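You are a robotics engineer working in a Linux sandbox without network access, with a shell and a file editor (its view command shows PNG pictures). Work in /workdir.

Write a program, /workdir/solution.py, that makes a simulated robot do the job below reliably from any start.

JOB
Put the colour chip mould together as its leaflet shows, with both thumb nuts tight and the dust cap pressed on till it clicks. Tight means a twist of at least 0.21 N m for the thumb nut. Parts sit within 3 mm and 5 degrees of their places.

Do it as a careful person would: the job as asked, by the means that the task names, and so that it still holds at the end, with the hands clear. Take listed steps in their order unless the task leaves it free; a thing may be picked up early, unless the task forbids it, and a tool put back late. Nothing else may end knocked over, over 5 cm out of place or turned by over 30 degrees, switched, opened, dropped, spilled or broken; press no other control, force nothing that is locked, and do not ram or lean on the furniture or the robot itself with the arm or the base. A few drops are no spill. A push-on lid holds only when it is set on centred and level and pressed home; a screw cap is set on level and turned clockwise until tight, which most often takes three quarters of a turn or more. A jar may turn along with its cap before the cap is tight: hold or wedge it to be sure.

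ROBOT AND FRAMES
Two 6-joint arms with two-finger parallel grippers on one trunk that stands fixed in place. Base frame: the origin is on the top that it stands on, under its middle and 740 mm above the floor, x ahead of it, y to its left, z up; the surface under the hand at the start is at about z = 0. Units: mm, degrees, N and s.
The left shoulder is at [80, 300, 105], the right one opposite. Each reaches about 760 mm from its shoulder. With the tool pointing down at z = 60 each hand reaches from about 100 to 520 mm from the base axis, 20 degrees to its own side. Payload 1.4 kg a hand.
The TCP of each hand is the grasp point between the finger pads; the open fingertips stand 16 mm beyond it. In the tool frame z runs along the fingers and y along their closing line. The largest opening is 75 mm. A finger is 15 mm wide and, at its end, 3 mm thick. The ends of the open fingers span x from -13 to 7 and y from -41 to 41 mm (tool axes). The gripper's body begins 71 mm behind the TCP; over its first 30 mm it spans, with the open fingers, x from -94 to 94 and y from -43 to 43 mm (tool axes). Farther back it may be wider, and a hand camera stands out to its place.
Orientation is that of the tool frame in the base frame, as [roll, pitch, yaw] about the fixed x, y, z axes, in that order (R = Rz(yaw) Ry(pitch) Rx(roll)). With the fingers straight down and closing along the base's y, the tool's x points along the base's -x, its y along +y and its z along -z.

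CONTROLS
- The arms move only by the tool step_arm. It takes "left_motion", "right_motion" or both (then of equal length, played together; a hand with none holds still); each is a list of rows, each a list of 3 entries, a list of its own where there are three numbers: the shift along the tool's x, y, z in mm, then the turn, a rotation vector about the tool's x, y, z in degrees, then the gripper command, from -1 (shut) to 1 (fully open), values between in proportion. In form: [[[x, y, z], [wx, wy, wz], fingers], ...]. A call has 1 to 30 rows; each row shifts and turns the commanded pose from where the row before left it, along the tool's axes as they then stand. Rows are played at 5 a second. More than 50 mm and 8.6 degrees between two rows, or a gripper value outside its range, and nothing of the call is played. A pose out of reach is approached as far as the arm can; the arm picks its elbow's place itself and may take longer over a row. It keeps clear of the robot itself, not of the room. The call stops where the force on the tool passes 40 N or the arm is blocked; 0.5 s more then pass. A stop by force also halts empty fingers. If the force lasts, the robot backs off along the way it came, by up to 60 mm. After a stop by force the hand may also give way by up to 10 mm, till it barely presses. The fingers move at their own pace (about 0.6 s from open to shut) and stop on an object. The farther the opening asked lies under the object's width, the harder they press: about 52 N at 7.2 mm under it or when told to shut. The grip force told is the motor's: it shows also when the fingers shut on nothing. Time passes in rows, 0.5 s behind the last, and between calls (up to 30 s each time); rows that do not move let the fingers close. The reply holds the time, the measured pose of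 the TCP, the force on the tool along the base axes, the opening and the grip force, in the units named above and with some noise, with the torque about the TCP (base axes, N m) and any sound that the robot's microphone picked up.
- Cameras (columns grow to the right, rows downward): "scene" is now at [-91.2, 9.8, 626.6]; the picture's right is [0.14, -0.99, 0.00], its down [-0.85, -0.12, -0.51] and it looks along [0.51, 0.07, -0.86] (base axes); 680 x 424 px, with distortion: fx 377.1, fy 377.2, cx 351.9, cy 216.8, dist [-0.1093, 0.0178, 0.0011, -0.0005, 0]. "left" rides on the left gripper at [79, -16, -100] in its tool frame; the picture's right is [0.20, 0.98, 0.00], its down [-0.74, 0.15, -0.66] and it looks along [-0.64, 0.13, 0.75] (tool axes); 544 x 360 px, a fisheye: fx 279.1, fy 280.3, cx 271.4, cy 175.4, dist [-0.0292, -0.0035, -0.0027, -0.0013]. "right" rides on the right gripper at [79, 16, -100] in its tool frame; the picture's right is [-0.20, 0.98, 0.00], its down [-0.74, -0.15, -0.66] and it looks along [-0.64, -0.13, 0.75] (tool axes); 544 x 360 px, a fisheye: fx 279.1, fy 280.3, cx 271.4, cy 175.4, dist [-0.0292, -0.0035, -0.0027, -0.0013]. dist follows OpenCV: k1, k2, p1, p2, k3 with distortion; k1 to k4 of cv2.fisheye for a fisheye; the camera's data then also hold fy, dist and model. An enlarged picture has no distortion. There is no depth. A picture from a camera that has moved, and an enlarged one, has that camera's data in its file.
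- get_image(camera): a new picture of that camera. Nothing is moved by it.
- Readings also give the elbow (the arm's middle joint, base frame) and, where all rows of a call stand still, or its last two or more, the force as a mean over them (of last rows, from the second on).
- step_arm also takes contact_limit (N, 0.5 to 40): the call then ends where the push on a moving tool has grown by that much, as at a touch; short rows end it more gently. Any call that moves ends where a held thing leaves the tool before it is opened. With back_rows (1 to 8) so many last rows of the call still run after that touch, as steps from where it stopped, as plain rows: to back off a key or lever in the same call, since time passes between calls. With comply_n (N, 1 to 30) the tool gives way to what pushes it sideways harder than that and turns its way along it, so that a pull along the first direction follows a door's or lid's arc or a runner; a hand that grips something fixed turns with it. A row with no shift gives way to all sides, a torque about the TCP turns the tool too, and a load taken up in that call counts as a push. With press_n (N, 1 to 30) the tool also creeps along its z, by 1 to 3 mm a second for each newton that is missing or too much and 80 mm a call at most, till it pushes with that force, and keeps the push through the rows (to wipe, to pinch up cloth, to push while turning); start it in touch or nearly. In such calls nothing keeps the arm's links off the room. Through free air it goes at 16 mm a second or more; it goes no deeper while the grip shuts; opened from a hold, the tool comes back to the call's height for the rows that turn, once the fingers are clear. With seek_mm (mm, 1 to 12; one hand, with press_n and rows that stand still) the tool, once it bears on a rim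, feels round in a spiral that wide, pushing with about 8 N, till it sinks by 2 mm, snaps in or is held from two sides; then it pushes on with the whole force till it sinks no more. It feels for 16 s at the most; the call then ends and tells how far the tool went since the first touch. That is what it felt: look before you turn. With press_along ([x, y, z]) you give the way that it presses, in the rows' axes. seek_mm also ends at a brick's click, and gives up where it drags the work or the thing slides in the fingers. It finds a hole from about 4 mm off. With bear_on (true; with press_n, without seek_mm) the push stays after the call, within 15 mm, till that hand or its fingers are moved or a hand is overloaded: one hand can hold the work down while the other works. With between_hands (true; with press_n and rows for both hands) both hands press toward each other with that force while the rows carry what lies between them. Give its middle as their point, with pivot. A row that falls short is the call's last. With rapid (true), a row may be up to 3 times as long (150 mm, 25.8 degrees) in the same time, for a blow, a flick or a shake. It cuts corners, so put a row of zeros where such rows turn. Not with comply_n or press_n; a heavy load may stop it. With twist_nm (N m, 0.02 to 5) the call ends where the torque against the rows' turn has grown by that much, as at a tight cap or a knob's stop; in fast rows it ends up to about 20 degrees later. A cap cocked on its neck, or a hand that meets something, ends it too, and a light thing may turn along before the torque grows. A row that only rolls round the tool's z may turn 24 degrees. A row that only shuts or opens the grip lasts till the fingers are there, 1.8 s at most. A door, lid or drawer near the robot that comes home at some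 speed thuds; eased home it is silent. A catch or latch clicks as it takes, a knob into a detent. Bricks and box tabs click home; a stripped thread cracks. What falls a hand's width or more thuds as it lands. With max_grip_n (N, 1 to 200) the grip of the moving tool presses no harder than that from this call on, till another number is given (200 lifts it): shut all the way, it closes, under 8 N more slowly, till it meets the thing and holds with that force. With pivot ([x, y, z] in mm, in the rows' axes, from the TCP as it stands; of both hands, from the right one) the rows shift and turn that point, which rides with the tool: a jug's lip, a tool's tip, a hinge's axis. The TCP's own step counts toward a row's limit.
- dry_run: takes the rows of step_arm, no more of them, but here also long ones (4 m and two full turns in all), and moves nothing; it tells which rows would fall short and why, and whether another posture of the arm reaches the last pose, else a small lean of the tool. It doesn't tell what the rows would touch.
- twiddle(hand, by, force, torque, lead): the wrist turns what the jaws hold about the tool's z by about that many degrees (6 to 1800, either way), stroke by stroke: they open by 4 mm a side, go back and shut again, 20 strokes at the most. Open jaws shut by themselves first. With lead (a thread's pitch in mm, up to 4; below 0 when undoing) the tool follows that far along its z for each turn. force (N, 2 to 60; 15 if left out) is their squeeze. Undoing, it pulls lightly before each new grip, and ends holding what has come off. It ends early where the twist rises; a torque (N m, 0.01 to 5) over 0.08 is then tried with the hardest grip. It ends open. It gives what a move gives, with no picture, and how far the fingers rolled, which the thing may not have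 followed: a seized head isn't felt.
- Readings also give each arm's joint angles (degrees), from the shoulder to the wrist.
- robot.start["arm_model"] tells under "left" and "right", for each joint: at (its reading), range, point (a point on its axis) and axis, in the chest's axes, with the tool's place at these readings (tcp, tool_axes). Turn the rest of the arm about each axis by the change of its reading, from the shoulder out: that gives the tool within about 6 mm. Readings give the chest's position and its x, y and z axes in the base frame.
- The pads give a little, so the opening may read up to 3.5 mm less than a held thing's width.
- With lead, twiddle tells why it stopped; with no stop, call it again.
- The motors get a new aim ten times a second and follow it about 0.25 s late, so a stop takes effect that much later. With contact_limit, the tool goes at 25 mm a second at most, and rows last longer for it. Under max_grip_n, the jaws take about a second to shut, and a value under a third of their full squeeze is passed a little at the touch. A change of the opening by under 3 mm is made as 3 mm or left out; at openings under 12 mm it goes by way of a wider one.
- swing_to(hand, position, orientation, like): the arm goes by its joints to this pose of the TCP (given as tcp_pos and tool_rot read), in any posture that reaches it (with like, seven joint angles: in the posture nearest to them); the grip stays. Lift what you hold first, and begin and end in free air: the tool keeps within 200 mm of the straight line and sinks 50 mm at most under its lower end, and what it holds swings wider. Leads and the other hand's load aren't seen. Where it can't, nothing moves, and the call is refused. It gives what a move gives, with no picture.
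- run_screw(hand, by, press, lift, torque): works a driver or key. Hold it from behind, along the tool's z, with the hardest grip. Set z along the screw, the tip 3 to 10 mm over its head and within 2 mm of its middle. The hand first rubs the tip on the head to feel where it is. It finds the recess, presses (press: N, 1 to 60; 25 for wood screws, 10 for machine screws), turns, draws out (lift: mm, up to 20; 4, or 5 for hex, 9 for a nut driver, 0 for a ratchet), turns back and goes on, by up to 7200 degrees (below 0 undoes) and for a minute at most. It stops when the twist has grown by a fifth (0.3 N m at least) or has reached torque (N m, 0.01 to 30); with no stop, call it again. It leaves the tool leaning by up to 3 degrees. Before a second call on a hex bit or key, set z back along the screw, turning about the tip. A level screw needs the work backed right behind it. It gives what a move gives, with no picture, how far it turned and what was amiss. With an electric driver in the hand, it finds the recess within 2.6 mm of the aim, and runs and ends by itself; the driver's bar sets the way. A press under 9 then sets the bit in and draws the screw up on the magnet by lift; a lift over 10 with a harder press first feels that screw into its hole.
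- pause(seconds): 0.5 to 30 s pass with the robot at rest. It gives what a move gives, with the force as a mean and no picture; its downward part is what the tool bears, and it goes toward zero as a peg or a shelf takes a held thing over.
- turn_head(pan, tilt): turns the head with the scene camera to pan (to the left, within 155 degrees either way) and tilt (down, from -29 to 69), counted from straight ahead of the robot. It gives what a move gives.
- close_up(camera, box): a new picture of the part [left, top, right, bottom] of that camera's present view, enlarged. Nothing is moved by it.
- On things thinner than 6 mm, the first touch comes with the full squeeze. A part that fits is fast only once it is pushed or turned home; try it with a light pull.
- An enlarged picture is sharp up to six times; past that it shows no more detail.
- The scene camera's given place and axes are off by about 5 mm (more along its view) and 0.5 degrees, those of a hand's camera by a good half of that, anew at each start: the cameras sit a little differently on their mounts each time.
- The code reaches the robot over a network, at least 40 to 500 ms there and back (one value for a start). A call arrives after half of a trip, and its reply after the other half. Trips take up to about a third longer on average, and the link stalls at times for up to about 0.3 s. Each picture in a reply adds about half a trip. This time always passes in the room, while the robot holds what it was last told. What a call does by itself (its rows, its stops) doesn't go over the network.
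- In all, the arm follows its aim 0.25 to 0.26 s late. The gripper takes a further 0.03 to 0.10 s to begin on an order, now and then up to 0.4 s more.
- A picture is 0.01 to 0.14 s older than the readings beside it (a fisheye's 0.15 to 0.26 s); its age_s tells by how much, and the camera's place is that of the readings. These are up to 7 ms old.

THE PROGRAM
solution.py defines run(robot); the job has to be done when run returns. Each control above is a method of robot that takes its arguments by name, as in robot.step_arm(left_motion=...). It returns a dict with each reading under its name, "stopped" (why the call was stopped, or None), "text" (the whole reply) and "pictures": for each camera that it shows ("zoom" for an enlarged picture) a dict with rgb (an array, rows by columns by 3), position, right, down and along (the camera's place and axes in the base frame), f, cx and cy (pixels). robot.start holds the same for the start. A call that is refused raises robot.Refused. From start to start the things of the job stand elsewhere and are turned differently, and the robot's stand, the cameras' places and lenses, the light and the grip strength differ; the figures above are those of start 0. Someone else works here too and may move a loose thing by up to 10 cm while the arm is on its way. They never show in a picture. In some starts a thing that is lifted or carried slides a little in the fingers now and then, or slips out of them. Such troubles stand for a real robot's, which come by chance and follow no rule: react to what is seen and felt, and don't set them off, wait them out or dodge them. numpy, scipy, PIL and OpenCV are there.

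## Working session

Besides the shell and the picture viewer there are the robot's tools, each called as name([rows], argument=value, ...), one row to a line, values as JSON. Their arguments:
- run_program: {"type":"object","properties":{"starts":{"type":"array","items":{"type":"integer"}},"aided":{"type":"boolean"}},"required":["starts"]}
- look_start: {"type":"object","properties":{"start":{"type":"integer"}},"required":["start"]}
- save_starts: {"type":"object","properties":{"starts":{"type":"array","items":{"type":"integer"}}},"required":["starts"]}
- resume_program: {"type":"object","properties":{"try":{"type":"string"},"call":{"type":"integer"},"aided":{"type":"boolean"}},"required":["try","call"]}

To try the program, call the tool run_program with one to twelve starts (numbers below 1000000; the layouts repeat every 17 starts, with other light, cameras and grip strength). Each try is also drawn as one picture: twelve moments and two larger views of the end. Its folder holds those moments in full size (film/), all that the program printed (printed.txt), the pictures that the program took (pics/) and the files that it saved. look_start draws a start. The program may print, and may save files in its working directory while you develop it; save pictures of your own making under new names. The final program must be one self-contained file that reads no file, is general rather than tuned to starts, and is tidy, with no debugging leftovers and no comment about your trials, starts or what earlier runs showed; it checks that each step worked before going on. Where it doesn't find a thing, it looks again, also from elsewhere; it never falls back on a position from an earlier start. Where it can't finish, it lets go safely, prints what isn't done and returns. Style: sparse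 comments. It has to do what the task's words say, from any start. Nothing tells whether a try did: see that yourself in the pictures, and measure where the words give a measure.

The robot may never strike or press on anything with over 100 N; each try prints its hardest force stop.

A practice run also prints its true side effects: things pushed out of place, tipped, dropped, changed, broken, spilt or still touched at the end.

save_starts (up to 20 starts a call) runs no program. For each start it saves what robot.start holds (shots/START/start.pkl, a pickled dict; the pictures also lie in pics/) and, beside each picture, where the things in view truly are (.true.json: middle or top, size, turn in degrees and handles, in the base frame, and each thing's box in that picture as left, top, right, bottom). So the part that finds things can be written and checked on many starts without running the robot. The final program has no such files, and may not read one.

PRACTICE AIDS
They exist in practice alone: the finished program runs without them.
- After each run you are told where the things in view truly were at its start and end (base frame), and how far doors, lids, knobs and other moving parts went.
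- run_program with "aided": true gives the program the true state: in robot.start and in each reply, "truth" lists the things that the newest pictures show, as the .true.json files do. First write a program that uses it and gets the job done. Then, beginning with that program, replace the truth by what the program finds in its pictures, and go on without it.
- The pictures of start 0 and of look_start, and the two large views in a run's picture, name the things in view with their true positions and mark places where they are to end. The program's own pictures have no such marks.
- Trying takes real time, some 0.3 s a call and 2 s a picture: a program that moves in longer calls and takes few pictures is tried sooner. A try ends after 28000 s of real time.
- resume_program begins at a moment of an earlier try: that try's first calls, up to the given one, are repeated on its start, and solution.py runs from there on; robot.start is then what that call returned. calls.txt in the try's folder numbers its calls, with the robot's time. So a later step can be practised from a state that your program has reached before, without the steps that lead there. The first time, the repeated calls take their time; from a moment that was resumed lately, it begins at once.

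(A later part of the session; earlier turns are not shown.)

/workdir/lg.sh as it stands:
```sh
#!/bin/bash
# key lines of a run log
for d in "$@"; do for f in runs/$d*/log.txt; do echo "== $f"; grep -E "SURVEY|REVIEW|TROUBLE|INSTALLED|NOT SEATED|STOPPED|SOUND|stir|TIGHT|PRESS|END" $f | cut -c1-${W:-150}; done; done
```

run_program(starts=[200,202,205,207,211,214,216,220], aided=true)

```text
start 200: the program ran to its end; ended at 1513 s after 915 calls; force stops 0; side effects: none; picture: runs/043_start200/film.png
truly, at the start (base frame, mm): mould bolster middle [243.0, 25.0, 42.0], turned -91.0 degrees; cavity insert middle [306.0, 316.0, 21.0], turned 1.0 degrees; guide pin middle [442.0, 43.0, 29.0], turned 30.0 degrees; core pin middle [483.0, 276.0, 5.0], turned -100.0 degrees; cavity insert middle [203.0, 213.0, 21.0], turned 45.0 degrees; guide pin middle [449.0, 189.0, 29.0], turned -145.0 degrees; core pin middle [436.0, -48.0, 23.0], turned -143.0 degrees; runner block middle [148.0, 73.0, 17.0], turned -90.0 degrees; top plate middle [387.0, 2.0, 23.0], turned -91.0 degrees; sprue bush middle [190.0, -168.0, 25.0], turned -99.0 degrees; locating ring middle [155.0, -243.0, 13.0], turned -12.0 degrees; dust cap middle [288.0, -249.0, 16.0], turned 90.0 degrees; thumb nut middle [277.0, -197.0, 17.0], turned -102.0 degrees; thumb nut middle [445.0, -137.0, 17.0], turned -18.0 degrees; orange t-shirt middle [353.0, 464.0, 32.0], its own corners (two of the hem, then the upper outer ends) [[393.0, 417.0, 2.0], [353.0, 481.0, 1.0], [372.0, 575.0, 7.0], [422.0, 495.0, 13.0]], the middle of its top edge [374.0, 584.0, 4.0], 19% lying open; folded orange t-shirt middle [281.0, -428.0, 31.0], turned -89.0 degrees
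truly, at the end (base frame, mm): mould bolster middle [242.0, 26.0, 42.0], turned -92.0 degrees; cavity insert middle [241.0, -3.0, 31.0], turned -91.0 degrees; guide pin middle [224.0, -31.0, 39.0], turned 4.0 degrees; core pin middle [232.0, 63.0, 43.0], turned 53.0 degrees; cavity insert middle [243.0, 54.0, 31.0], turned 89.0 degrees; guide pin middle [259.0, 83.0, 39.0], turned 127.0 degrees; core pin middle [252.0, -12.0, 42.0], turned -141.0 degrees; top plate middle [242.0, 26.0, 51.0], turned -92.0 degrees; locating ring middle [243.0, 27.0, 63.0], turned -58.0 degrees; dust cap middle [242.0, 26.0, 78.0], turned -178.0 degrees; thumb nut middle [240.0, -54.0, 67.0], turned -150.0 degrees; thumb nut middle [245.0, 106.0, 67.0], turned 51.0 degrees; orange t-shirt middle [353.0, 464.0, 32.0], its own corners (two of the hem, then the upper outer ends) [[393.0, 417.0, 2.0], [353.0, 481.0, 1.0], [372.0, 575.0, 7.0], [422.0, 495.0, 13.0]], the middle of its top edge [374.0, 584.0, 4.0], 19% lying open; folded orange t-shirt middle [281.0, -428.0, 31.0], turned -89.0 degrees; folded orange t-shirt middle [279.0, -436.0, 10.0], turned -91.0 degrees; air compressor power switch middle [615.0, 666.0, 43.0], turned to -0.0 degrees (shut 0.0, open 50.0)
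truly, parts that move: air compressor power switch turns from 0 (shut) to 50 (open) degrees: -0 at the start, -0 to -0 on the way, -0 at the end
The mould is together, its nuts are tight and the cap has clicked.

start 202: the program ran to its end; ended at 1875 s after 1222 calls; force stops 0; side effects: none; picture: runs/043_start202/film.png
truly, at the start (base frame, mm): mould bolster middle [245.0, -85.0, 42.0], turned -90.0 degrees; cavity insert middle [300.0, 57.0, 21.0], turned -28.0 degrees; guide pin middle [472.0, 83.0, 21.0], turned 136.0 degrees; core pin middle [453.0, 208.0, 23.0], turned 51.0 degrees; cavity insert middle [145.0, 195.0, 17.0], turned -152.0 degrees; guide pin middle [440.0, 92.0, 29.0], turned 65.0 degrees; core pin middle [444.0, 172.0, 23.0], turned 141.0 degrees; runner block middle [141.0, -61.0, 10.0], turned 2.0 degrees; top plate middle [390.0, -105.0, 23.0], turned -90.0 degrees; sprue bush middle [453.0, -344.0, 25.0], turned -29.0 degrees; locating ring middle [399.0, -360.0, 14.0], turned 81.0 degrees; dust cap middle [157.0, -284.0, 13.0], turned 138.0 degrees; thumb nut middle [447.0, -71.0, 17.0], turned 112.0 degrees; thumb nut middle [294.0, -344.0, 17.0], turned 123.0 degrees; orange t-shirt middle [353.0, 364.0, 32.0], its own corners (two of the hem, then the upper outer ends) [[393.0, 317.0, 2.0], [353.0, 381.0, 1.0], [372.0, 475.0, 7.0], [422.0, 395.0, 13.0]], the middle of its top edge [374.0, 484.0, 4.0], 19% lying open; blue kit board middle [315.0, -85.0, 12.0], turned -90.0 degrees
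truly, at the end (base frame, mm): mould bolster middle [245.0, -84.0, 42.0], turned -90.0 degrees; cavity insert middle [245.0, -113.0, 31.0], turned -90.0 degrees; guide pin middle [229.0, -142.0, 39.0], turned 96.0 degrees; core pin middle [256.0, -122.0, 42.0], turned 16.0 degrees; cavity insert middle [245.0, -57.0, 31.0], turned 90.0 degrees; guide pin middle [261.0, -27.0, 39.0], turned 14.0 degrees; core pin middle [234.0, -48.0, 42.0], turned 132.0 degrees; top plate middle [245.0, -85.0, 51.0], turned -90.0 degrees; locating ring middle [245.0, -85.0, 63.0], turned 139.0 degrees; dust cap middle [245.0, -85.0, 78.0], turned 162.0 degrees; thumb nut middle [246.0, -4.0, 67.0], turned 115.0 degrees; thumb nut middle [245.0, -164.0, 67.0], turned 118.0 degrees; orange t-shirt middle [353.0, 364.0, 32.0], its own corners (two of the hem, then the upper outer ends) [[393.0, 317.0, 2.0], [353.0, 381.0, 1.0], [372.0, 475.0, 7.0], [422.0, 395.0, 13.0]], the middle of its top edge [374.0, 484.0, 4.0], 19% lying open; folded orange t-shirt middle [281.0, -528.0, 31.0], turned -89.0 degrees; folded orange t-shirt middle [279.0, -536.0, 10.0], turned -91.0 degrees; air compressor power switch middle [615.0, 566.0, 43.0], turned to -0.0 degrees (shut 0.0, open 50.0)
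truly, parts that move: air compressor power switch turns from 0 (shut) to 50 (open) degrees: -0 at the start, -0 to -0 on the way, -0 at the end
The mould is together, its nuts are tight and the cap has clicked.

start 205: the program ran to its end; ended at 2275 s after 1242 calls; force stops 0; side effects: none; picture: runs/043_start205/film.png
truly, at the start (base frame, mm): mould bolster middle [245.0, -35.0, 42.0], turned -90.0 degrees; cavity insert middle [107.0, 52.0, 13.0], turned 94.0 degrees; guide pin middle [413.0, 312.0, 7.0], turned 1.0 degrees; core pin middle [446.0, 185.0, 23.0], turned 66.0 degrees; cavity insert middle [322.0, 119.0, 21.0], turned 153.0 degrees; guide pin middle [456.0, 151.0, 29.0], turned 101.0 degrees; core pin middle [483.0, 234.0, 5.0], turned 90.0 degrees; runner block middle [189.0, 270.0, 21.0], turned -165.0 degrees; top plate middle [390.0, -55.0, 23.0], turned -90.0 degrees; sprue bush middle [444.0, 112.0, 25.0], turned -137.0 degrees; locating ring middle [171.0, -207.0, 14.0], turned 16.0 degrees; dust cap middle [166.0, -146.0, 16.0], turned 124.0 degrees; thumb nut middle [247.0, -267.0, 17.0], turned 45.0 degrees; thumb nut middle [338.0, -249.0, 17.0], turned -87.0 degrees; orange t-shirt middle [353.0, 414.0, 32.0], its own corners (two of the hem, then the upper outer ends) [[393.0, 367.0, 2.0], [353.0, 431.0, 1.0], [372.0, 525.0, 7.0], [422.0, 445.0, 13.0]], the middle of its top edge [374.0, 534.0, 4.0], 18% lying open; folded orange t-shirt middle [281.0, -478.0, 31.0], turned -89.0 degrees
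truly, at the end (base frame, mm): mould bolster middle [245.0, -35.0, 42.0], turned -90.0 degrees; cavity insert middle [245.0, -7.0, 31.0], turned 90.0 degrees; guide pin middle [230.0, -93.0, 39.0], turned 164.0 degrees; core pin middle [234.0, 2.0, 43.0], turned 58.0 degrees; cavity insert middle [246.0, -63.0, 31.0], turned -90.0 degrees; guide pin middle [261.0, 23.0, 39.0], turned 45.0 degrees; core pin middle [257.0, -72.0, 42.0], turned 161.0 degrees; top plate middle [245.0, -36.0, 51.0], turned -90.0 degrees; sprue bush middle [245.0, -36.0, 61.0], turned -169.0 degrees; locating ring middle [246.0, -35.0, 63.0], turned -41.0 degrees; dust cap middle [245.0, -36.0, 78.0], turned 171.0 degrees; thumb nut middle [245.0, -115.0, 67.0], turned -5.0 degrees; thumb nut middle [246.0, 45.0, 67.0], turned -77.0 degrees; orange t-shirt middle [353.0, 414.0, 32.0], its own corners (two of the hem, then the upper outer ends) [[393.0, 367.0, 2.0], [353.0, 431.0, 1.0], [372.0, 525.0, 7.0], [422.0, 445.0, 13.0]], the middle of its top edge [374.0, 534.0, 4.0], 19% lying open; folded orange t-shirt middle [281.0, -478.0, 31.0], turned -89.0 degrees; folded orange t-shirt middle [279.0, -486.0, 10.0], turned -91.0 degrees
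The mould is together, its nuts are tight and the cap has clicked.

start 207: the program ran to its end; ended at 3121 s after 2152 calls; force stops 0; side effects: none; picture: runs/043_start207/film.png
truly, at the start (base frame, mm): mould bolster middle [146.0, 131.0, 40.0], turned -87.0 degrees; cavity insert middle [256.0, 157.0, 21.0], turned 105.0 degrees; guide pin middle [447.0, 168.0, 29.0], turned 105.0 degrees; core pin middle [448.0, 246.0, 23.0], turned -121.0 degrees; cavity insert middle [154.0, 288.0, 19.0], turned -31.0 degrees; guide pin middle [451.0, 139.0, 29.0], turned -62.0 degrees; core pin middle [486.0, -138.0, 12.0], turned -46.0 degrees; runner block middle [335.0, 312.0, 21.0], turned -177.0 degrees; top plate middle [390.0, -5.0, 23.0], turned -90.0 degrees; sprue bush middle [384.0, -264.0, 25.0], turned -136.0 degrees; locating ring middle [321.0, -260.0, 14.0], turned -174.0 degrees; dust cap middle [157.0, -280.0, 13.0], turned 10.0 degrees; thumb nut middle [461.0, -230.0, 17.0], turned 57.0 degrees; thumb nut middle [231.0, -268.0, 17.0], turned -32.0 degrees; orange t-shirt middle [353.0, 464.0, 32.0], its own corners (two of the hem, then the upper outer ends) [[393.0, 417.0, 2.0], [353.0, 481.0, 1.0], [372.0, 575.0, 7.0], [422.0, 495.0, 13.0]], the middle of its top edge [374.0, 584.0, 4.0], 19% lying open; folded orange t-shirt middle [281.0, -428.0, 31.0], turned -89.0 degrees
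truly, at the end (base frame, mm): mould bolster middle [140.0, 131.0, 39.0], turned -90.0 degrees; cavity insert middle [141.0, 102.0, 28.0], turned -90.0 degrees; guide pin middle [124.0, 73.0, 34.0], turned 60.0 degrees; core pin middle [150.0, 93.0, 41.0], turned -124.0 degrees; guide pin middle [156.0, 189.0, 38.0], turned -142.0 degrees; core pin middle [128.0, 168.0, 38.0], turned -21.0 degrees; runner block middle [141.0, 130.0, 28.0], turned 90.0 degrees; top plate middle [138.0, 131.0, 48.0], turned -90.0 degrees; locating ring middle [137.0, 132.0, 60.0], turned -169.0 degrees; dust cap middle [134.0, 131.0, 75.0], turned -16.0 degrees; thumb nut middle [136.0, 211.0, 64.0], turned 93.0 degrees; thumb nut middle [136.0, 51.0, 63.0], turned -68.0 degrees; orange t-shirt middle [353.0, 464.0, 32.0], its own corners (two of the hem, then the upper outer ends) [[393.0, 417.0, 2.0], [353.0, 481.0, 1.0], [372.0, 575.0, 7.0], [422.0, 495.0, 13.0]], the middle of its top edge [374.0, 584.0, 4.0], 19% lying open; folded orange t-shirt middle [281.0, -429.0, 31.0], turned -89.0 degrees; folded orange t-shirt middle [279.0, -437.0, 10.0], turned -91.0 degrees; air compressor power switch middle [615.0, 666.0, 43.0], turned to -0.0 degrees (shut 0.0, open 50.0)
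truly, parts that move: air compressor power switch turns from 0 (shut) to 50 (open) degrees: -0 at the start, -0 to -0 on the way, -0 at the end
The mould is together, its nuts are tight and the cap has clicked.

start 211: the program ran to its end; ended at 2158 s after 1349 calls; force stops 0; side effects: none; picture: runs/043_start211/film.png
truly, at the start (base frame, mm): mould bolster middle [245.0, -85.0, 42.0], turned -90.0 degrees; cavity insert middle [80.0, -52.0, 13.0], turned 140.0 degrees; guide pin middle [444.0, -30.0, 29.0], turned 99.0 degrees; core pin middle [457.0, 148.0, 23.0], turned 41.0 degrees; cavity insert middle [152.0, 22.0, 18.0], turned 46.0 degrees; guide pin middle [486.0, 175.0, 6.0], turned -90.0 degrees; core pin middle [473.0, -178.0, 15.0], turned -80.0 degrees; runner block middle [264.0, 154.0, 21.0], turned -73.0 degrees; top plate middle [390.0, -105.0, 23.0], turned -90.0 degrees; sprue bush middle [454.0, -234.0, 25.0], turned -95.0 degrees; locating ring middle [259.0, -372.0, 14.0], turned 79.0 degrees; thumb nut middle [453.0, -421.0, 14.0], turned 178.0 degrees; thumb nut middle [174.0, -153.0, 17.0], turned -55.0 degrees; orange t-shirt middle [353.0, 364.0, 32.0], its own corners (two of the hem, then the upper outer ends) [[393.0, 317.0, 2.0], [353.0, 381.0, 1.0], [372.0, 475.0, 7.0], [422.0, 395.0, 13.0]], the middle of its top edge [374.0, 484.0, 4.0], 19% lying open; blue kit board middle [315.0, -85.0, 12.0], turned -90.0 degrees; mould leaflet middle [590.0, -102.0, 133.0], turned -90.0 degrees
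truly, at the end (base frame, mm): mould bolster middle [244.0, -85.0, 42.0], turned -90.0 degrees; cavity insert middle [244.0, -57.0, 31.0], turned 90.0 degrees; guide pin middle [228.0, -143.0, 39.0], turned 169.0 degrees; core pin middle [233.0, -47.0, 43.0], turned 43.0 degrees; cavity insert middle [244.0, -113.0, 31.0], turned -90.0 degrees; guide pin middle [260.0, -27.0, 39.0], turned -14.0 degrees; core pin middle [256.0, -122.0, 42.0], turned -103.0 degrees; runner block middle [244.0, -85.0, 31.0], turned -90.0 degrees; top plate middle [244.0, -85.0, 51.0], turned -90.0 degrees; locating ring middle [245.0, -84.0, 63.0], turned 112.0 degrees; dust cap middle [244.0, -85.0, 78.0], turned 143.0 degrees; thumb nut middle [245.0, -5.0, 67.0], turned 166.0 degrees; thumb nut middle [244.0, -165.0, 67.0], turned 103.0 degrees; orange t-shirt middle [353.0, 364.0, 32.0], its own corners (two of the hem, then the upper outer ends) [[393.0, 317.0, 2.0], [353.0, 381.0, 1.0], [372.0, 475.0, 7.0], [422.0, 395.0, 13.0]], the middle of its top edge [374.0, 484.0, 4.0], 19% lying open; folded orange t-shirt middle [281.0, -528.0, 31.0], turned -89.0 degrees; folded orange t-shirt middle [279.0, -536.0, 10.0], turned -91.0 degrees
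The mould is together, its nuts are tight and the cap has clicked.

start 214: the program ran to its end; ended at 2034 s after 1068 calls; force stops 0; side effects: none; picture: runs/043_start214/film.png
truly, at the start (base frame, mm): mould bolster middle [244.0, 28.0, 42.0], turned -90.0 degrees; cavity insert middle [151.0, 335.0, 18.0], turned 133.0 degrees; guide pin middle [487.0, 268.0, 6.0], turned 95.0 degrees; core pin middle [168.0, -35.0, 23.0], turned 71.0 degrees; cavity insert middle [332.0, 288.0, 21.0], turned -166.0 degrees; guide pin middle [473.0, 300.0, 21.0], turned 126.0 degrees; core pin middle [187.0, -64.0, 23.0], turned 18.0 degrees; runner block middle [280.0, 257.0, 21.0], turned 16.0 degrees; top plate middle [389.0, 7.0, 23.0], turned -90.0 degrees; sprue bush middle [435.0, -119.0, 25.0], turned 166.0 degrees; locating ring middle [356.0, -234.0, 14.0], turned 8.0 degrees; dust cap middle [195.0, -217.0, 16.0], turned -108.0 degrees; thumb nut middle [446.0, -164.0, 17.0], turned -103.0 degrees; thumb nut middle [289.0, -241.0, 17.0], turned -34.0 degrees; orange t-shirt middle [353.0, 464.0, 32.0], its own corners (two of the hem, then the upper outer ends) [[393.0, 417.0, 2.0], [353.0, 481.0, 1.0], [372.0, 575.0, 7.0], [422.0, 495.0, 13.0]], the middle of its top edge [374.0, 584.0, 4.0], 19% lying open; folded orange t-shirt middle [281.0, -428.0, 31.0], turned -89.0 degrees
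truly, at the end (base frame, mm): mould bolster middle [243.0, 29.0, 42.0], turned -91.0 degrees; guide pin middle [226.0, -29.0, 39.0], turned 15.0 degrees; core pin middle [233.0, 67.0, 43.0], turned 127.0 degrees; cavity insert middle [244.0, 58.0, 31.0], turned 89.0 degrees; guide pin middle [260.0, 86.0, 39.0], turned 37.0 degrees; core pin middle [254.0, -9.0, 42.0], turned -17.0 degrees; runner block middle [243.0, 30.0, 31.0], turned -91.0 degrees; top plate middle [243.0, 29.0, 51.0], turned -91.0 degrees; locating ring middle [242.0, 30.0, 63.0], turned 57.0 degrees; dust cap middle [243.0, 29.0, 78.0], turned -142.0 degrees; thumb nut middle [242.0, -51.0, 67.0], turned -125.0 degrees; thumb nut middle [245.0, 109.0, 67.0], turned -18.0 degrees; folded orange t-shirt middle [281.0, -428.0, 31.0], turned -89.0 degrees; orange t-shirt middle [352.0, 454.0, 31.0], its own corners (two of the hem, then the upper outer ends) [[393.0, 417.0, 2.0], [353.0, 481.0, 1.0], [365.0, 570.0, 10.0], [422.0, 491.0, 14.0]], the middle of its top edge [368.0, 572.0, 9.0], 19% lying open; folded orange t-shirt middle [279.0, -436.0, 10.0], turned -91.0 degrees; air compressor power switch middle [615.0, 666.0, 43.0], turned to -0.0 degrees (shut 0.0, open 50.0)
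truly, parts that move: air compressor power switch turns from 0 (shut) to 50 (open) degrees: -0 at the start, -0 to -0 on the way, -0 at the end
The mould is together, its nuts are tight and the cap has clicked.

start 216: the program ran to its end; ended at 1731 s after 1053 calls; force stops 0; side effects: none; picture: runs/043_start216/film.png
truly, at the start (base frame, mm): mould bolster middle [245.0, 15.0, 42.0], turned -90.0 degrees; cavity insert middle [190.0, 209.0, 21.0], turned 89.0 degrees; guide pin middle [427.0, 290.0, 29.0], turned 134.0 degrees; core pin middle [480.0, 254.0, 5.0], turned 90.0 degrees; cavity insert middle [158.0, 318.0, 19.0], turned 171.0 degrees; guide pin middle [473.0, 307.0, 21.0], turned -180.0 degrees; core pin middle [449.0, 51.0, 23.0], turned 0.0 degrees; runner block middle [264.0, 282.0, 21.0], turned 27.0 degrees; top plate middle [390.0, -5.0, 23.0], turned -90.0 degrees; sprue bush middle [167.0, -193.0, 25.0], turned 7.0 degrees; locating ring middle [437.0, -226.0, 14.0], turned -5.0 degrees; dust cap middle [380.0, -216.0, 16.0], turned -173.0 degrees; thumb nut middle [173.0, -112.0, 17.0], turned -58.0 degrees; thumb nut middle [275.0, -263.0, 17.0], turned -54.0 degrees; orange t-shirt middle [353.0, 464.0, 32.0], its own corners (two of the hem, then the upper outer ends) [[393.0, 417.0, 2.0], [353.0, 481.0, 1.0], [372.0, 575.0, 7.0], [422.0, 495.0, 13.0]], the middle of its top edge [374.0, 584.0, 4.0], 19% lying open; folded orange t-shirt middle [281.0, -428.0, 31.0], turned -89.0 degrees
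truly, at the end (base frame, mm): mould bolster middle [245.0, 15.0, 42.0], turned -90.0 degrees; guide pin middle [228.0, -42.0, 39.0], turned 80.0 degrees; core pin middle [255.0, -21.0, 42.0], turned -115.0 degrees; guide pin middle [261.0, 74.0, 39.0], turned 93.0 degrees; core pin middle [233.0, 53.0, 43.0], turned 34.0 degrees; runner block middle [245.0, 16.0, 31.0], turned 90.0 degrees; top plate middle [244.0, 16.0, 51.0], turned -90.0 degrees; locating ring middle [243.0, 17.0, 63.0], turned 93.0 degrees; dust cap middle [243.0, 17.0, 78.0], turned -125.0 degrees; thumb nut middle [245.0, 95.0, 67.0], turned 3.0 degrees; thumb nut middle [244.0, -65.0, 67.0], turned -55.0 degrees; orange t-shirt middle [353.0, 464.0, 32.0], its own corners (two of the hem, then the upper outer ends) [[393.0, 417.0, 2.0], [353.0, 481.0, 1.0], [372.0, 575.0, 7.0], [422.0, 495.0, 13.0]], the middle of its top edge [374.0, 584.0, 4.0], 19% lying open; folded orange t-shirt middle [281.0, -428.0, 31.0], turned -89.0 degrees; folded orange t-shirt middle [279.0, -436.0, 10.0], turned -91.0 degrees; air compressor power switch middle [615.0, 666.0, 43.0], turned to -0.0 degrees (shut 0.0, open 50.0)
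truly, parts that move: air compressor power switch turns from 0 (shut) to 50 (open) degrees: -0 at the start, -0 to -0 on the way, -0 at the end
The mould is together, its nuts are tight and the cap has clicked.

start 220: the program ran to its end; ended at 1452 s after 973 calls; force stops 0; side effects: none; picture: runs/043_start220/film.png
truly, at the start (base frame, mm): mould bolster middle [242.0, -67.0, 42.0], turned -91.0 degrees; cavity insert middle [146.0, 31.0, 18.0], turned 105.0 degrees; guide pin middle [428.0, 143.0, 29.0], turned -46.0 degrees; core pin middle [456.0, -115.0, 23.0], turned -71.0 degrees; cavity insert middle [289.0, 137.0, 21.0], turned 48.0 degrees; guide pin middle [454.0, 178.0, 29.0], turned -92.0 degrees; core pin middle [476.0, -80.0, 5.0], turned 90.0 degrees; runner block middle [224.0, 122.0, 21.0], turned 32.0 degrees; top plate middle [386.0, -90.0, 23.0], turned -91.0 degrees; sprue bush middle [440.0, 8.0, 25.0], turned -103.0 degrees; locating ring middle [328.0, -330.0, 14.0], turned -43.0 degrees; dust cap middle [455.0, -286.0, 16.0], turned 72.0 degrees; thumb nut middle [167.0, -106.0, 17.0], turned 88.0 degrees; thumb nut middle [260.0, -287.0, 17.0], turned -156.0 degrees; orange t-shirt middle [353.0, 364.0, 32.0], its own corners (two of the hem, then the upper outer ends) [[393.0, 317.0, 2.0], [353.0, 381.0, 1.0], [372.0, 475.0, 7.0], [422.0, 395.0, 13.0]], the middle of its top edge [374.0, 484.0, 4.0], 19% lying open; blue kit board middle [312.0, -69.0, 12.0], turned -91.0 degrees
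truly, at the end (base frame, mm): mould bolster middle [241.0, -67.0, 42.0], turned -91.0 degrees; cavity insert middle [241.0, -96.0, 31.0], turned -91.0 degrees; guide pin middle [259.0, -10.0, 39.0], turned -99.0 degrees; core pin middle [252.0, -105.0, 42.0], turned -80.0 degrees; cavity insert middle [242.0, -39.0, 31.0], turned 89.0 degrees; guide pin middle [224.0, -125.0, 39.0], turned -138.0 degrees; core pin middle [231.0, -29.0, 43.0], turned 169.0 degrees; top plate middle [241.0, -68.0, 51.0], turned -91.0 degrees; sprue bush middle [241.0, -67.0, 61.0], turned -87.0 degrees; locating ring middle [241.0, -67.0, 63.0], turned 23.0 degrees; dust cap middle [241.0, -67.0, 78.0], turned 73.0 degrees; thumb nut middle [240.0, -147.0, 67.0], turned -48.0 degrees; thumb nut middle [243.0, 13.0, 67.0], turned -29.0 degrees; folded orange t-shirt middle [281.0, -528.0, 31.0], turned -89.0 degrees; orange t-shirt middle [353.0, 364.0, 32.0], its own corners (two of the hem, then the upper outer ends) [[393.0, 317.0, 2.0], [353.0, 381.0, 1.0], [372.0, 475.0, 7.0], [422.0, 395.0, 13.0]], the middle of its top edge [374.0, 484.0, 4.0], 19% lying open; folded orange t-shirt middle [279.0, -536.0, 10.0], turned -91.0 degrees
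The mould is together, its nuts are tight and the cap has clicked.
```

```bash
cd /workdir; W=175 ./lg.sh 043 | grep -v "INSTALLED\|stir\|SOUND heard: snap\|REVIEW \[True, True, True, True, True, True, True" | cut -c1-175
```

```text
== runs/043_start200/log.txt
  377 SURVEY missing [] off [ 4.6  0.5 -0. ]
 1776 TIGHT right 100 turned 2262 [0.04, 0.07, 0.06, 0.14, 0.15, 0.25, 0.29, 0.27, 0.19, 0.19, 0.32, 0.36, 0.38, 0.44]
 1817 TIGHT left 100 turned 2140 [0.03, 0.01, -0.01, 0.04, -0.02, -0.01, 0.04, 0.02, 0.02, 0.06, 0.23, 0.32, 0.39, 0.45]
 1852 TIGHT right 100 turned 2285 [0.04, 0.03, 0.01, -0.01, -0.02, -0.01, -0.02, -0.05, -0.01, -0.02, 0.05, 0.18, 0.17, 0.42]
 2035 END None cpu 172 clock 1330.2 calls 908
== runs/043_start202/log.txt
  385 SURVEY missing [] off [ 7.7 -1.6  0. ] FALSE top plate [ 457.5 -107.6   15. ] FALSE thumb nut [ 356.1 -163.4   45.6] FALSE guide pin [400.4 -17.6  25.7]
  748 TROUBLE the cavity insert is not where it was call 277 in ['install', 'approach', 'inspect']
  983 TROUBLE the guide pin is not where it was call 442 in ['install', 'approach', 'inspect']
 1107 TROUBLE the top plate is not where it was call 524 in ['install', 'approach', 'inspect']
 1308 TROUBLE the thumb nut is not where it was call 676 in ['install', 'approach', 'inspect']
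 2088 TIGHT right 100 turned 2245 [0.03, 0.04, 0.07, 0.13, 0.24, 0.35, 0.35, 0.4, 0.36, 0.28, 0.25, 0.09, 0.34, 0.43]
 2165 TIGHT left 100 turned 2216 [0.09, 0.15, 0.22, 0.24, 0.28, 0.32, 0.35, 0.36, 0.33, 0.35, 0.19, 0.19, 0.4, 0.49]
 2196 TIGHT right 100 turned 2253 [0.01, -0.05, -0.01, -0.01, 0.01, 0.02, -0.03, -0.02, 0.03, 0.0, -0.03, 0.03, -0.1, 0.42]
 2568 PRESS dust cap True [ 1.5 -0.4 -1.1] tilt 1.4
 2568 END None cpu 252 clock 1556.0 calls 1215
== runs/043_start205/log.txt
  358 SURVEY missing [] off [3.8 9.1 0. ]
  501 NOT SEATED runner block [ 0.3  0.7 -2.   2.9 -2.7 -0.7] clock 220.7 call 126
 1011   STOPPED stopped in row 5 (left hand): the held thing left the tool; the commanded pose is now the measured one
 1011 TROUBLE the left arm was stopped: stopped in row 5 (left hand): the held thing left the tool; the commanded pose is now the measured one call 412 in ['install', 'take', 
 1017 REVIEW [True, True, True, True, True, True, False]
 1248   STOPPED stopped in row 5 (right hand): the held thing left the tool; the commanded pose is now the measured one
 1248 TROUBLE the right arm was stopped: stopped in row 5 (right hand): the held thing left the tool; the commanded pose is now the measured one call 524 in ['install', 'take'
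 1253 REVIEW [True, True, True, True, True, True, False]
 1483   STOPPED stopped in row 5 (right hand): the held thing left the tool; the commanded pose is now the measured one
 1483 TROUBLE the right arm was stopped: stopped in row 5 (right hand): the held thing left the tool; the commanded pose is now the measured one call 657 in ['install', 'inser
 2558 TIGHT right 100 turned 2327 [0.38, 0.36, 0.4, 0.27, 0.21, 0.07, 0.04, -0.01, -0.01, -0.01, 0.02, -0.01, 0.05, 0.39]
 2610 TIGHT left 100 turned 2147 [-0.01, 0.03, 0.0, -0.01, -0.02, -0.03, -0.03, 0.0, -0.04, 0.14, 0.31, 0.29, 0.34, 0.45]
 2648 TIGHT right 100 turned 2347 [0.03, -0.02, -0.01, 0.0, 0.0, 0.04, 0.0, 0.03, 0.0, 0.0, 0.02, 0.01, -0.03, 0.44]
 3057 PRESS dust cap True [ 0.3  0.1 -0.2] tilt 0.9
 3057 END None cpu 253 clock 2110.3 calls 1235
== runs/043_start207/log.txt
  307 SURVEY missing [] off [-9.6  7.4 -0.7]
 3096 TIGHT left 30 turned 2199 [0.07, 0.04, 0.15, 0.01, -0.01, 0.0, 0.02, -0.01, -0.03, 0.15, 0.27, 0.39, 0.41, 0.46]
 3191 TIGHT left 20 turned 2215 [0.02, 0.22, 0.31, 0.17, 0.35, 0.03, -0.01, 0.04, -0.02, 0.01, 0.03, 0.33, 0.31, 0.44]
 3214 TIGHT left 40 turned 2206 [0.31, 0.44, 0.01, 0.0, -0.01, 0.01, 0.0, 0.02, -0.03, 0.01, -0.01, -0.03, -0.05, 0.5]
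 3234 TROUBLE the sprue bush is not where it was call 1504 in ['install', 'approach', 'inspect']
 3358 TROUBLE the sprue bush is not where it was call 1577 in ['install', 'approach', 'inspect']
 3576 TROUBLE the sprue bush is not where it was call 1696 in ['install', 'approach', 'inspect']
 3876 TROUBLE the sprue bush is not where it was call 1871 in ['install', 'approach', 'inspect']
 4301 PRESS dust cap True [-0.1  0.2 -0.9] tilt 1.0
 4301 END None cpu 457 clock 3107.8 calls 2146
== runs/043_start211/log.txt
  267 SURVEY missing ['dust cap'] off [-2.2  3.1  0. ]
  338 TROUBLE the runner block is not where it was call 91 in ['install', 'approach', 'inspect']
  396   STOPPED stopped in row 5 (left hand): the held thing left the tool; the commanded pose is now the measured one
  396 TROUBLE the left arm was stopped: stopped in row 5 (left hand): the held thing left the tool; the commanded pose is now the measured one call 136 in ['install', 'take', 
  401 REVIEW [False, False, False, False, False, False, False]
  703   STOPPED stopped in row 8 (left hand): the held thing left the tool; the commanded pose is now the measured one
  703 TROUBLE the left arm was stopped: stopped in row 8 (left hand): the held thing left the tool; the commanded pose is now the measured one call 280 in ['install', 'insert'
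  706 REVIEW [True, False, False, False, False, False, False]
  900   STOPPED stopped in row 14 (left hand): the held thing left the tool; the commanded pose is now the measured one
  900 TROUBLE the left arm was stopped: stopped in row 14 (left hand): the held thing left the tool; the commanded pose is now the measured one call 409 in ['install', 'insert
  904 REVIEW [True, True, False, False, False, False, False]
 2361 TIGHT right 100 turned 2270 [0.08, 0.04, 0.1, 0.11, 0.12, 0.14, 0.22, 0.25, 0.3, 0.29, 0.35, 0.41, 0.4, 0.42]
 2395 TIGHT right 100 turned 2137 [0.03, -0.02, 0.0, -0.02, 0.0, 0.0, -0.01, -0.02, -0.01, 0.01, 0.0, 0.28, 0.34, 0.44]
 2429 TIGHT right 100 turned 2296 [0.03, 0.03, 0.03, -0.04, -0.02, -0.02, 0.01, 0.03, 0.07, 0.31, 0.22, 0.24, 0.41, 0.52]
 2727 PRESS dust cap True [ 0.3 -0.4 -1.7] tilt 0.9
 2727 END None cpu 203 clock 1395.2 calls 1342
== runs/043_start214/log.txt
  329 SURVEY missing ['cavity insert'] off [-0.2  3.1  0.1]
 1478   STOPPED stopped in row 5 (right hand): the held thing left the tool; the commanded pose is now the measured one
 1478 TROUBLE the right arm was stopped: stopped in row 5 (right hand): the held thing left the tool; the commanded pose is now the measured one call 614 in ['install', 'take'
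 2301 TIGHT right 100 turned 2261 [0.14, 0.13, 0.16, 0.22, 0.3, 0.36, 0.39, 0.36, 0.34, 0.29, 0.16, 0.29, 0.4, 0.44]
 2357 TIGHT left 100 turned 2151 [0.02, 0.0, 0.01, -0.02, -0.02, -0.01, -0.07, 0.2, 0.28, 0.33, 0.38, 0.39, 0.41, 0.43]
 2390 TIGHT right 100 turned 2269 [0.43, 0.04, 0.05, 0.01, -0.02, 0.0, 0.0, -0.05, -0.02, -0.01, 0.04, -0.04, 0.03, 0.46]
 2736 PRESS dust cap True [ 1.1 -0.1 -0.1] tilt 0.5
 2736 END None cpu 183 clock 2014.5 calls 1061
== runs/043_start216/log.txt
  321 SURVEY missing [] off [2.9 2.5 0. ] FALSE guide pin [ 450.4 -109.4   37.1]
 1027 TROUBLE the guide pin is not where it was call 487 in ['install', 'approach', 'inspect']
 1968 TIGHT right 100 turned 2252 [0.06, 0.04, 0.06, 0.11, 0.18, 0.18, 0.26, 0.28, 0.26, 0.25, 0.16, 0.33, 0.41, 0.47]
 2012 TIGHT left 100 turned 2154 [0.0, 0.03, 0.0, -0.03, -0.02, -0.02, -0.04, -0.02, 0.11, 0.19, 0.26, 0.34, 0.35, 0.57]
 2064   STOPPED stopped in row 3 (right hand): the held thing left the tool; the commanded pose is now the measured one
 2064 TIGHT right 100 turned 2303 [0.01, -0.01, 0.01, 0.01, 0.0, 0.0, 0.17, 0.15, 0.38, 0.39, 0.36, 0.1, 0.26, 0.01]
 2313 PRESS dust cap True [ 0.3 -0.  -1.3] tilt 1.3
 2313 END None cpu 197 clock 1716.0 calls 1046
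== runs/043_start220/log.txt
  362 SURVEY missing ['core pin'] off [ 4.9 -6.1 -0. ]
  451 TROUBLE the runner block has slid too far in the fingers call 107 in ['install', 'insert']
  484 REVIEW [False, False, False, False, False, False, False]
  852   STOPPED stopped in row 5 (left hand): the held thing left the tool; the commanded pose is now the measured one
  852 TROUBLE the left arm was stopped: stopped in row 5 (left hand): the held thing left the tool; the commanded pose is now the measured one call 370 in ['install', 'put_dow
  858 REVIEW [True, True, True, False, True, False, False]
 1746 TIGHT right 100 turned 2264 [0.06, 0.12, 0.16, 0.31, 0.31, 0.37, 0.35, 0.38, 0.35, 0.3, 0.17, 0.16, 0.41, 0.47]
 1780 TIGHT right 100 turned 2147 [-0.04, 0.03, 0.01, 0.0, -0.03, 0.01, 0.01, -0.01, -0.01, 0.18, 0.28, 0.3, 0.38, 0.44]
 1809 TIGHT right 100 turned 2292 [-0.03, -0.03, 0.02, -0.01, 0.06, -0.01, 0.0, 0.02, 0.07, 0.25, 0.14, 0.31, 0.41, 0.51]
 2021 PRESS dust cap True [ 0.1  0.9 -0.7] tilt 0.1
 2021 END None cpu 207 clock 680.3 calls 966
```

```bash
cd /workdir; f=runs/043_start207/log.txt; n=$(grep -n "STATE setting in the sprue" $f | head -1 | cut -d: -f1); tail -n +$n $f | grep -v "  go \|bolster score" | cut -c1-175 | sed -n '1,75p'
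```

```text
 3219 STATE setting in the sprue bush 1491
 3220 plan sprue bush right cost 21.7 from [ 368.1 -259.9   40.5] z [-1.1  0.8 -9.9] to [124.4 135.3  74.3] z [  0.    0.3 -10. ] seat 0 [36, 36]
 3228 plan sprue bush right cost 20.5 from [ 364.9 -260.2   39.9] z [ 2.5  0.4 -9.7] to [125.2 132.2  73.8] z [ 0.6  2.4 -9.7] seat 0 [36, 36]
 3232   grip right 49.0 -> 48.8 0.1
 3233   o515 kit board score 0.88 seen 230 sur 1 d [ 3.  -1.6  0.6] [ 0.1 -0.1 -0.2] at [304.3  20.1   0.6] 
 3233   o516 sprue bush score 0.12 seen 185 sur 0 d [ 1.9 -0.6 -2. ] [-0.7  0.8 -0. ] at [ 369.9 -260.3   22.9] TRUE [ 411 -203   20] t90 y157.0
 3234   o517 polish sprue bush 0.22 [ 392.2 -283.3   25.5] axis [2.8 2.5 9.3] TRUE [ 411 -203   20] t90 y157.0
 3234 TROUBLE the sprue bush is not where it was call 1504 in ['install', 'approach', 'inspect']
 3235   grip right 58.8 -> 58.9 0.0
 3276 scan sprue bush 23 []
 3310   o518 polish sprue bush 0.64 [ 141.9 -288.3   38.4] axis [-2.9 -1.3  9.5] TRUE [ 411 -203   20] t90 y157.0
 3314   o519 polish sprue bush 0.64 [ 141.9 -288.3   38.4] axis [-2.9 -1.3  9.5] TRUE [ 411 -203   20] t90 y157.0
 3314   o520 polish sprue bush 0.74 [ 302.3 -257.8   32.4] axis [-10.   -0.9  -0.3] TRUE [ 411 -203   20] t90 y157.0
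 3330   o521 polish sprue bush 0.62 [269.2 365.   26.9] axis [-0.3 -9.   4.3] TRUE [ 411 -203   20] t90 y157.0
 3331   o522 polish sprue bush 0.63 [264.7 497.4   8.1] axis [-3.9  7.8 -4.8] TRUE [ 411 -203   20] t90 y157.0
 3333   o523 polish sprue bush 0.62 [269.2 365.   26.9] axis [-0.3 -9.   4.3] TRUE [ 411 -203   20] t90 y157.0
 3334   o524 polish sprue bush 0.63 [264.5 497.3   8.5] axis [-3.9  7.8 -4.9] TRUE [ 411 -203   20] t90 y157.0
 3350   o525 polish sprue bush 0.65 [165.6 -99.4  24.8] axis [-9.8 -0.1 -2.2] TRUE [ 411 -203   20] t90 y157.0
 3350   o526 polish sprue bush 0.73 [ 76.  -64.6  25.2] axis [-5.7 -4.6  6.8] TRUE [ 411 -203   20] t90 y157.0
 3351   o527 sprue bush score 0.65 seen 110 sur 0 d [-0.6 -0.9  2. ] [-0. -0.  0.] at [165.5 -99.6  25.1] TRUE [ 411 -203   20] t90 y157.0
 3351 plan sprue bush right cost 64.0 from [158.2 -99.3  31.5] z [ -0.4  -0.  -10. ] to [252.2 -96.5  28.5] z [-2.2  1.3 -9.7] seat None [36, 36]
 3357   grip right 49.0 -> 48.8 0.0
 3358   o528 kit board score 0.79 seen 125 sur 1 d [ 1.6 -0.1  0.6] [ 0.1 -0.1 -0.2] at [304.6  20.2   0.6] TRUE [316  15  12] t0 y-90.0
 3358   o529 sprue bush score 0.26 seen 164 sur 8 d [-2.   4.9 -2.3] [ 0.1 -4.3 -0.1] at [163.5 -94.7  22.1] TRUE [ 411 -203   20] t90 y157.0
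 3358   o530 polish sprue bush 0.18 [ 190.6 -130.6   25.2] axis [-5.1 -6.8  5.3] TRUE [ 411 -203   20] t90 y157.0
 3358 TROUBLE the sprue bush is not where it was call 1577 in ['install', 'approach', 'inspect']
 3360   grip right 58.8 -> 58.9 0.0
 3403 scan sprue bush 22 []
 3444   o531 polish sprue bush 0.64 [449.4  15.   14.2] axis [7.7 0.3 6.4] TRUE [ 411 -203   20] t90 y157.0
 3445   o532 polish sprue bush 0.64 [351.3  46.1  16.5] axis [ 0.6 -5.9  8. ] TRUE [ 411 -203   20] t90 y157.0
 3463   o533 polish sprue bush 0.68 [ 307.5 -255.8   25.3] axis [ 4.7  0.2 -8.8] TRUE [ 411 -203   20] t90 y157.0
 3481   o534 polish sprue bush 0.87 [153.9 235.4  18. ] axis [9.8 2.1 0.2] TRUE [ 411 -203   20] t90 y157.0
 3485   o535 polish sprue bush 0.62 [ 351.5 -157.4   49.9] axis [-3.9  1.3 -9.1] TRUE [ 411 -203   20] t90 y157.0
 3517   o536 polish sprue bush 0.79 [286.7 440.5  11.4] axis [ 1.4 -9.9 -0.6] TRUE [ 411 -203   20] t90 y157.0
 3535   o537 polish sprue bush 0.63 [ 136.2 -264.1   17.6] axis [-4.4  0.7  8.9] TRUE [ 411 -203   20] t90 y157.0
 3535   o538 polish sprue bush 0.65 [ 257.  -297.6   31.8] axis [ 0.8 -4.9  8.7] TRUE [ 411 -203   20] t90 y157.0
 3536   o539 polish sprue bush 0.64 [ 231.5 -295.3   34.7] axis [ 0.7 -4.8  8.8] TRUE [ 411 -203   20] t90 y157.0
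 3536   o540 polish sprue bush 0.61 [ 364.1 -140.7   28.9] axis [ 3.9 -0.   9.2] TRUE [ 411 -203   20] t90 y157.0
 3538   o541 polish sprue bush 0.64 [ 136.3 -264.2   17.5] axis [-4.4  0.7  8.9] TRUE [ 411 -203   20] t90 y157.0
 3539   o542 polish sprue bush 0.68 [ 306.4 -320.1   15.2] axis [ 0.5 -5.1  8.6] TRUE [ 411 -203   20] t90 y157.0
 3539   o543 polish sprue bush 0.70 [ 336.4 -130.4   40.6] axis [3.9 0.  9.2] TRUE [ 411 -203   20] t90 y157.0
 3540   o544 polish sprue bush 0.68 [ 313.5 -323.7   12.7] axis [ 0.6 -5.   8.6] TRUE [ 411 -203   20] t90 y157.0
 3549   o545 polish sprue bush 0.72 [ 157.1 -388.2   18.5] axis [-0.6 -0.8  9.9] TRUE [ 411 -203   20] t90 y157.0
 3549   o546 sprue bush score 0.72 seen 159 sur 0 d [-0.1  6.3  2.1] [ 0.1 -0.1  0. ] at [ 157.1 -385.    19.6] TRUE [ 411 -203   20] t90 y157.0
 3553 plan sprue bush right cost 31.0 from [ 156.8 -388.5   33.1] z [ 0.6  0.9 -9.9] to [123.2 135.5  74.1] z [ 1.3 -0.1 -9.9] seat 0 [36, 36]
 3563 plan sprue bush right cost 29.8 from [ 158.5 -387.    32.8] z [-1.4 -0.8 -9.9] to [125.1 132.2  73.8] z [ 0.6  2.4 -9.7] seat 0 [36, 36]
 3569   grip right 49.0 -> 48.8 0.1
 3570   o547 kit board score 0.52 seen 42 sur 2 d [ 0.6 -9.9 -0.2] [-0.1  0.  -0.1] at [304.6  10.3  -0.2] 
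 3570   o548 sprue bush score 0.57 seen 44 sur 4 d [ 7.9 -2.4 -0.1] [-0.5 -1.3 -0.1] at [ 164.8 -390.2   17.5] TRUE [ 411 -203   20] t90 y157.0
 3571   o549 polish sprue bush 0.72 [ 159.8 -397.9   14. ] axis [-8.1  0.2  5.8] TRUE [ 411 -203   20] t90 y157.0
 3571   o550 sprue bush score 0.79 seen 9 sur 15 d [-0.6 13.9 -3.7] [-3.3 -6.2 -4.8] at [ 159.5 -383.8   10.9] TRUE [ 411 -203   20] t90 y157.0
 3571 plan NONE sprue bush [ 160.7 -387.4   14. ] [-8.6  1.3  4.9]
 3575   o551 kit board score 0.00 seen 0 sur 0 d [ 0. -0. -0.] [-0.  0. -0.] at [304.1  20.3  -0. ] 
 3576   o552 sprue bush score 0.30 seen 140 sur 9 d [ 7.  -4.6  0. ] [ 0.6 -3.1  2. ] at [ 167.6 -392.    14. ] TRUE [ 411 -203   20] t90 y157.0
 3576   o553 polish sprue bush 0.36 [ 183.1 -385.1   19.2] axis [ 2.3 -7.4  6.4] TRUE [ 411 -203   20] t90 y157.0
 3576 TROUBLE the sprue bush is not where it was call 1696 in ['install', 'approach', 'inspect']
 3577   grip right 58.8 -> 58.9 0.0
 3618 scan sprue bush 23 []
 3640   o554 polish sprue bush 0.62 [ 132.9 -296.5   34.4] axis [-3.6 -1.6  9.2] TRUE [ 411 -203   20] t90 y157.0
 3641   o555 polish sprue bush 0.79 [ 178.7 -353.3   17.6] axis [ 2.4  9.2 -3.2] TRUE [ 411 -203   20] t90 y157.0
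 3642   o556 polish sprue bush 0.62 [ 132.9 -296.5   34.4] axis [-3.6 -1.6  9.2] TRUE [ 411 -203   20] t90 y157.0
 3643   o557 polish sprue bush 0.78 [ 180.3 -352.5   15.2] axis [ 2.1  9.3 -2.9] TRUE [ 411 -203   20] t90 y157.0
 3643   o558 polish sprue bush 0.84 [ 217.5 -425.4   20.3] axis [ 9.6  1.1 -2.4] TRUE [ 411 -203   20] t90 y157.0
 3653   o559 polish sprue bush 0.69 [ 214.2 -422.3   19.1] axis [-9.8 -0.1  1.9] TRUE [ 411 -203   20] t90 y157.0
 3671   o560 polish sprue bush 0.62 [ 133.2 -261.    21. ] axis [-4.3  0.6  9. ] TRUE [ 411 -203   20] t90 y157.0
 3674   o561 polish sprue bush 0.62 [ 133.1 -261.    21. ] axis [-4.3  0.6  9. ] TRUE [ 411 -203   20] t90 y157.0
 3674   o562 polish sprue bush 0.68 [ 384.9 -126.6   32.8] axis [-4.1 -0.  -9.1] TRUE [ 411 -203   20] t90 y157.0
 3675   o563 polish sprue bush 0.62 [ 264.9 -318.    22.4] axis [ 1.1 -4.3  9. ] TRUE [ 411 -203   20] t90 y157.0
 3675   o564 polish sprue bush 0.67 [ 330.6 -333.2   11.6] axis [9.9 1.  0.9] TRUE [ 411 -203   20] t90 y157.0
 3694   o565 polish sprue bush 0.62 [438.2 -75.5  25.7] axis [ 5.7 -0.   8.2] TRUE [ 411 -203   20] t90 y157.0
 3695   o566 polish sprue bush 0.63 [ 166.6 -383.6   17.6] axis [-9.9  1.3 -0.8] TRUE [ 411 -203   20] t90 y157.0
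 3695   o567 polish sprue bush 0.67 [ 168.3 -370.4   19.3] axis [-9.9  1.4 -0.9] TRUE [ 411 -203   20] t90 y157.0
 3697   o568 polish sprue bush 0.69 [ 301.6 -261.7   16.3] axis [-0.1  0.1 10. ] TRUE [ 411 -203   20] t90 y157.0
 3698   o569 polish sprue bush 0.63 [ 359.3 -342.9   12.7] axis [-3.9  6.5  6.5] TRUE [ 411 -203   20] t90 y157.0
 3712   o570 polish sprue bush 0.68 [ 222.5 -453.2   11.9] axis [ 8.  -3.3  5. ] TRUE [ 411 -203   20] t90 y157.0
```

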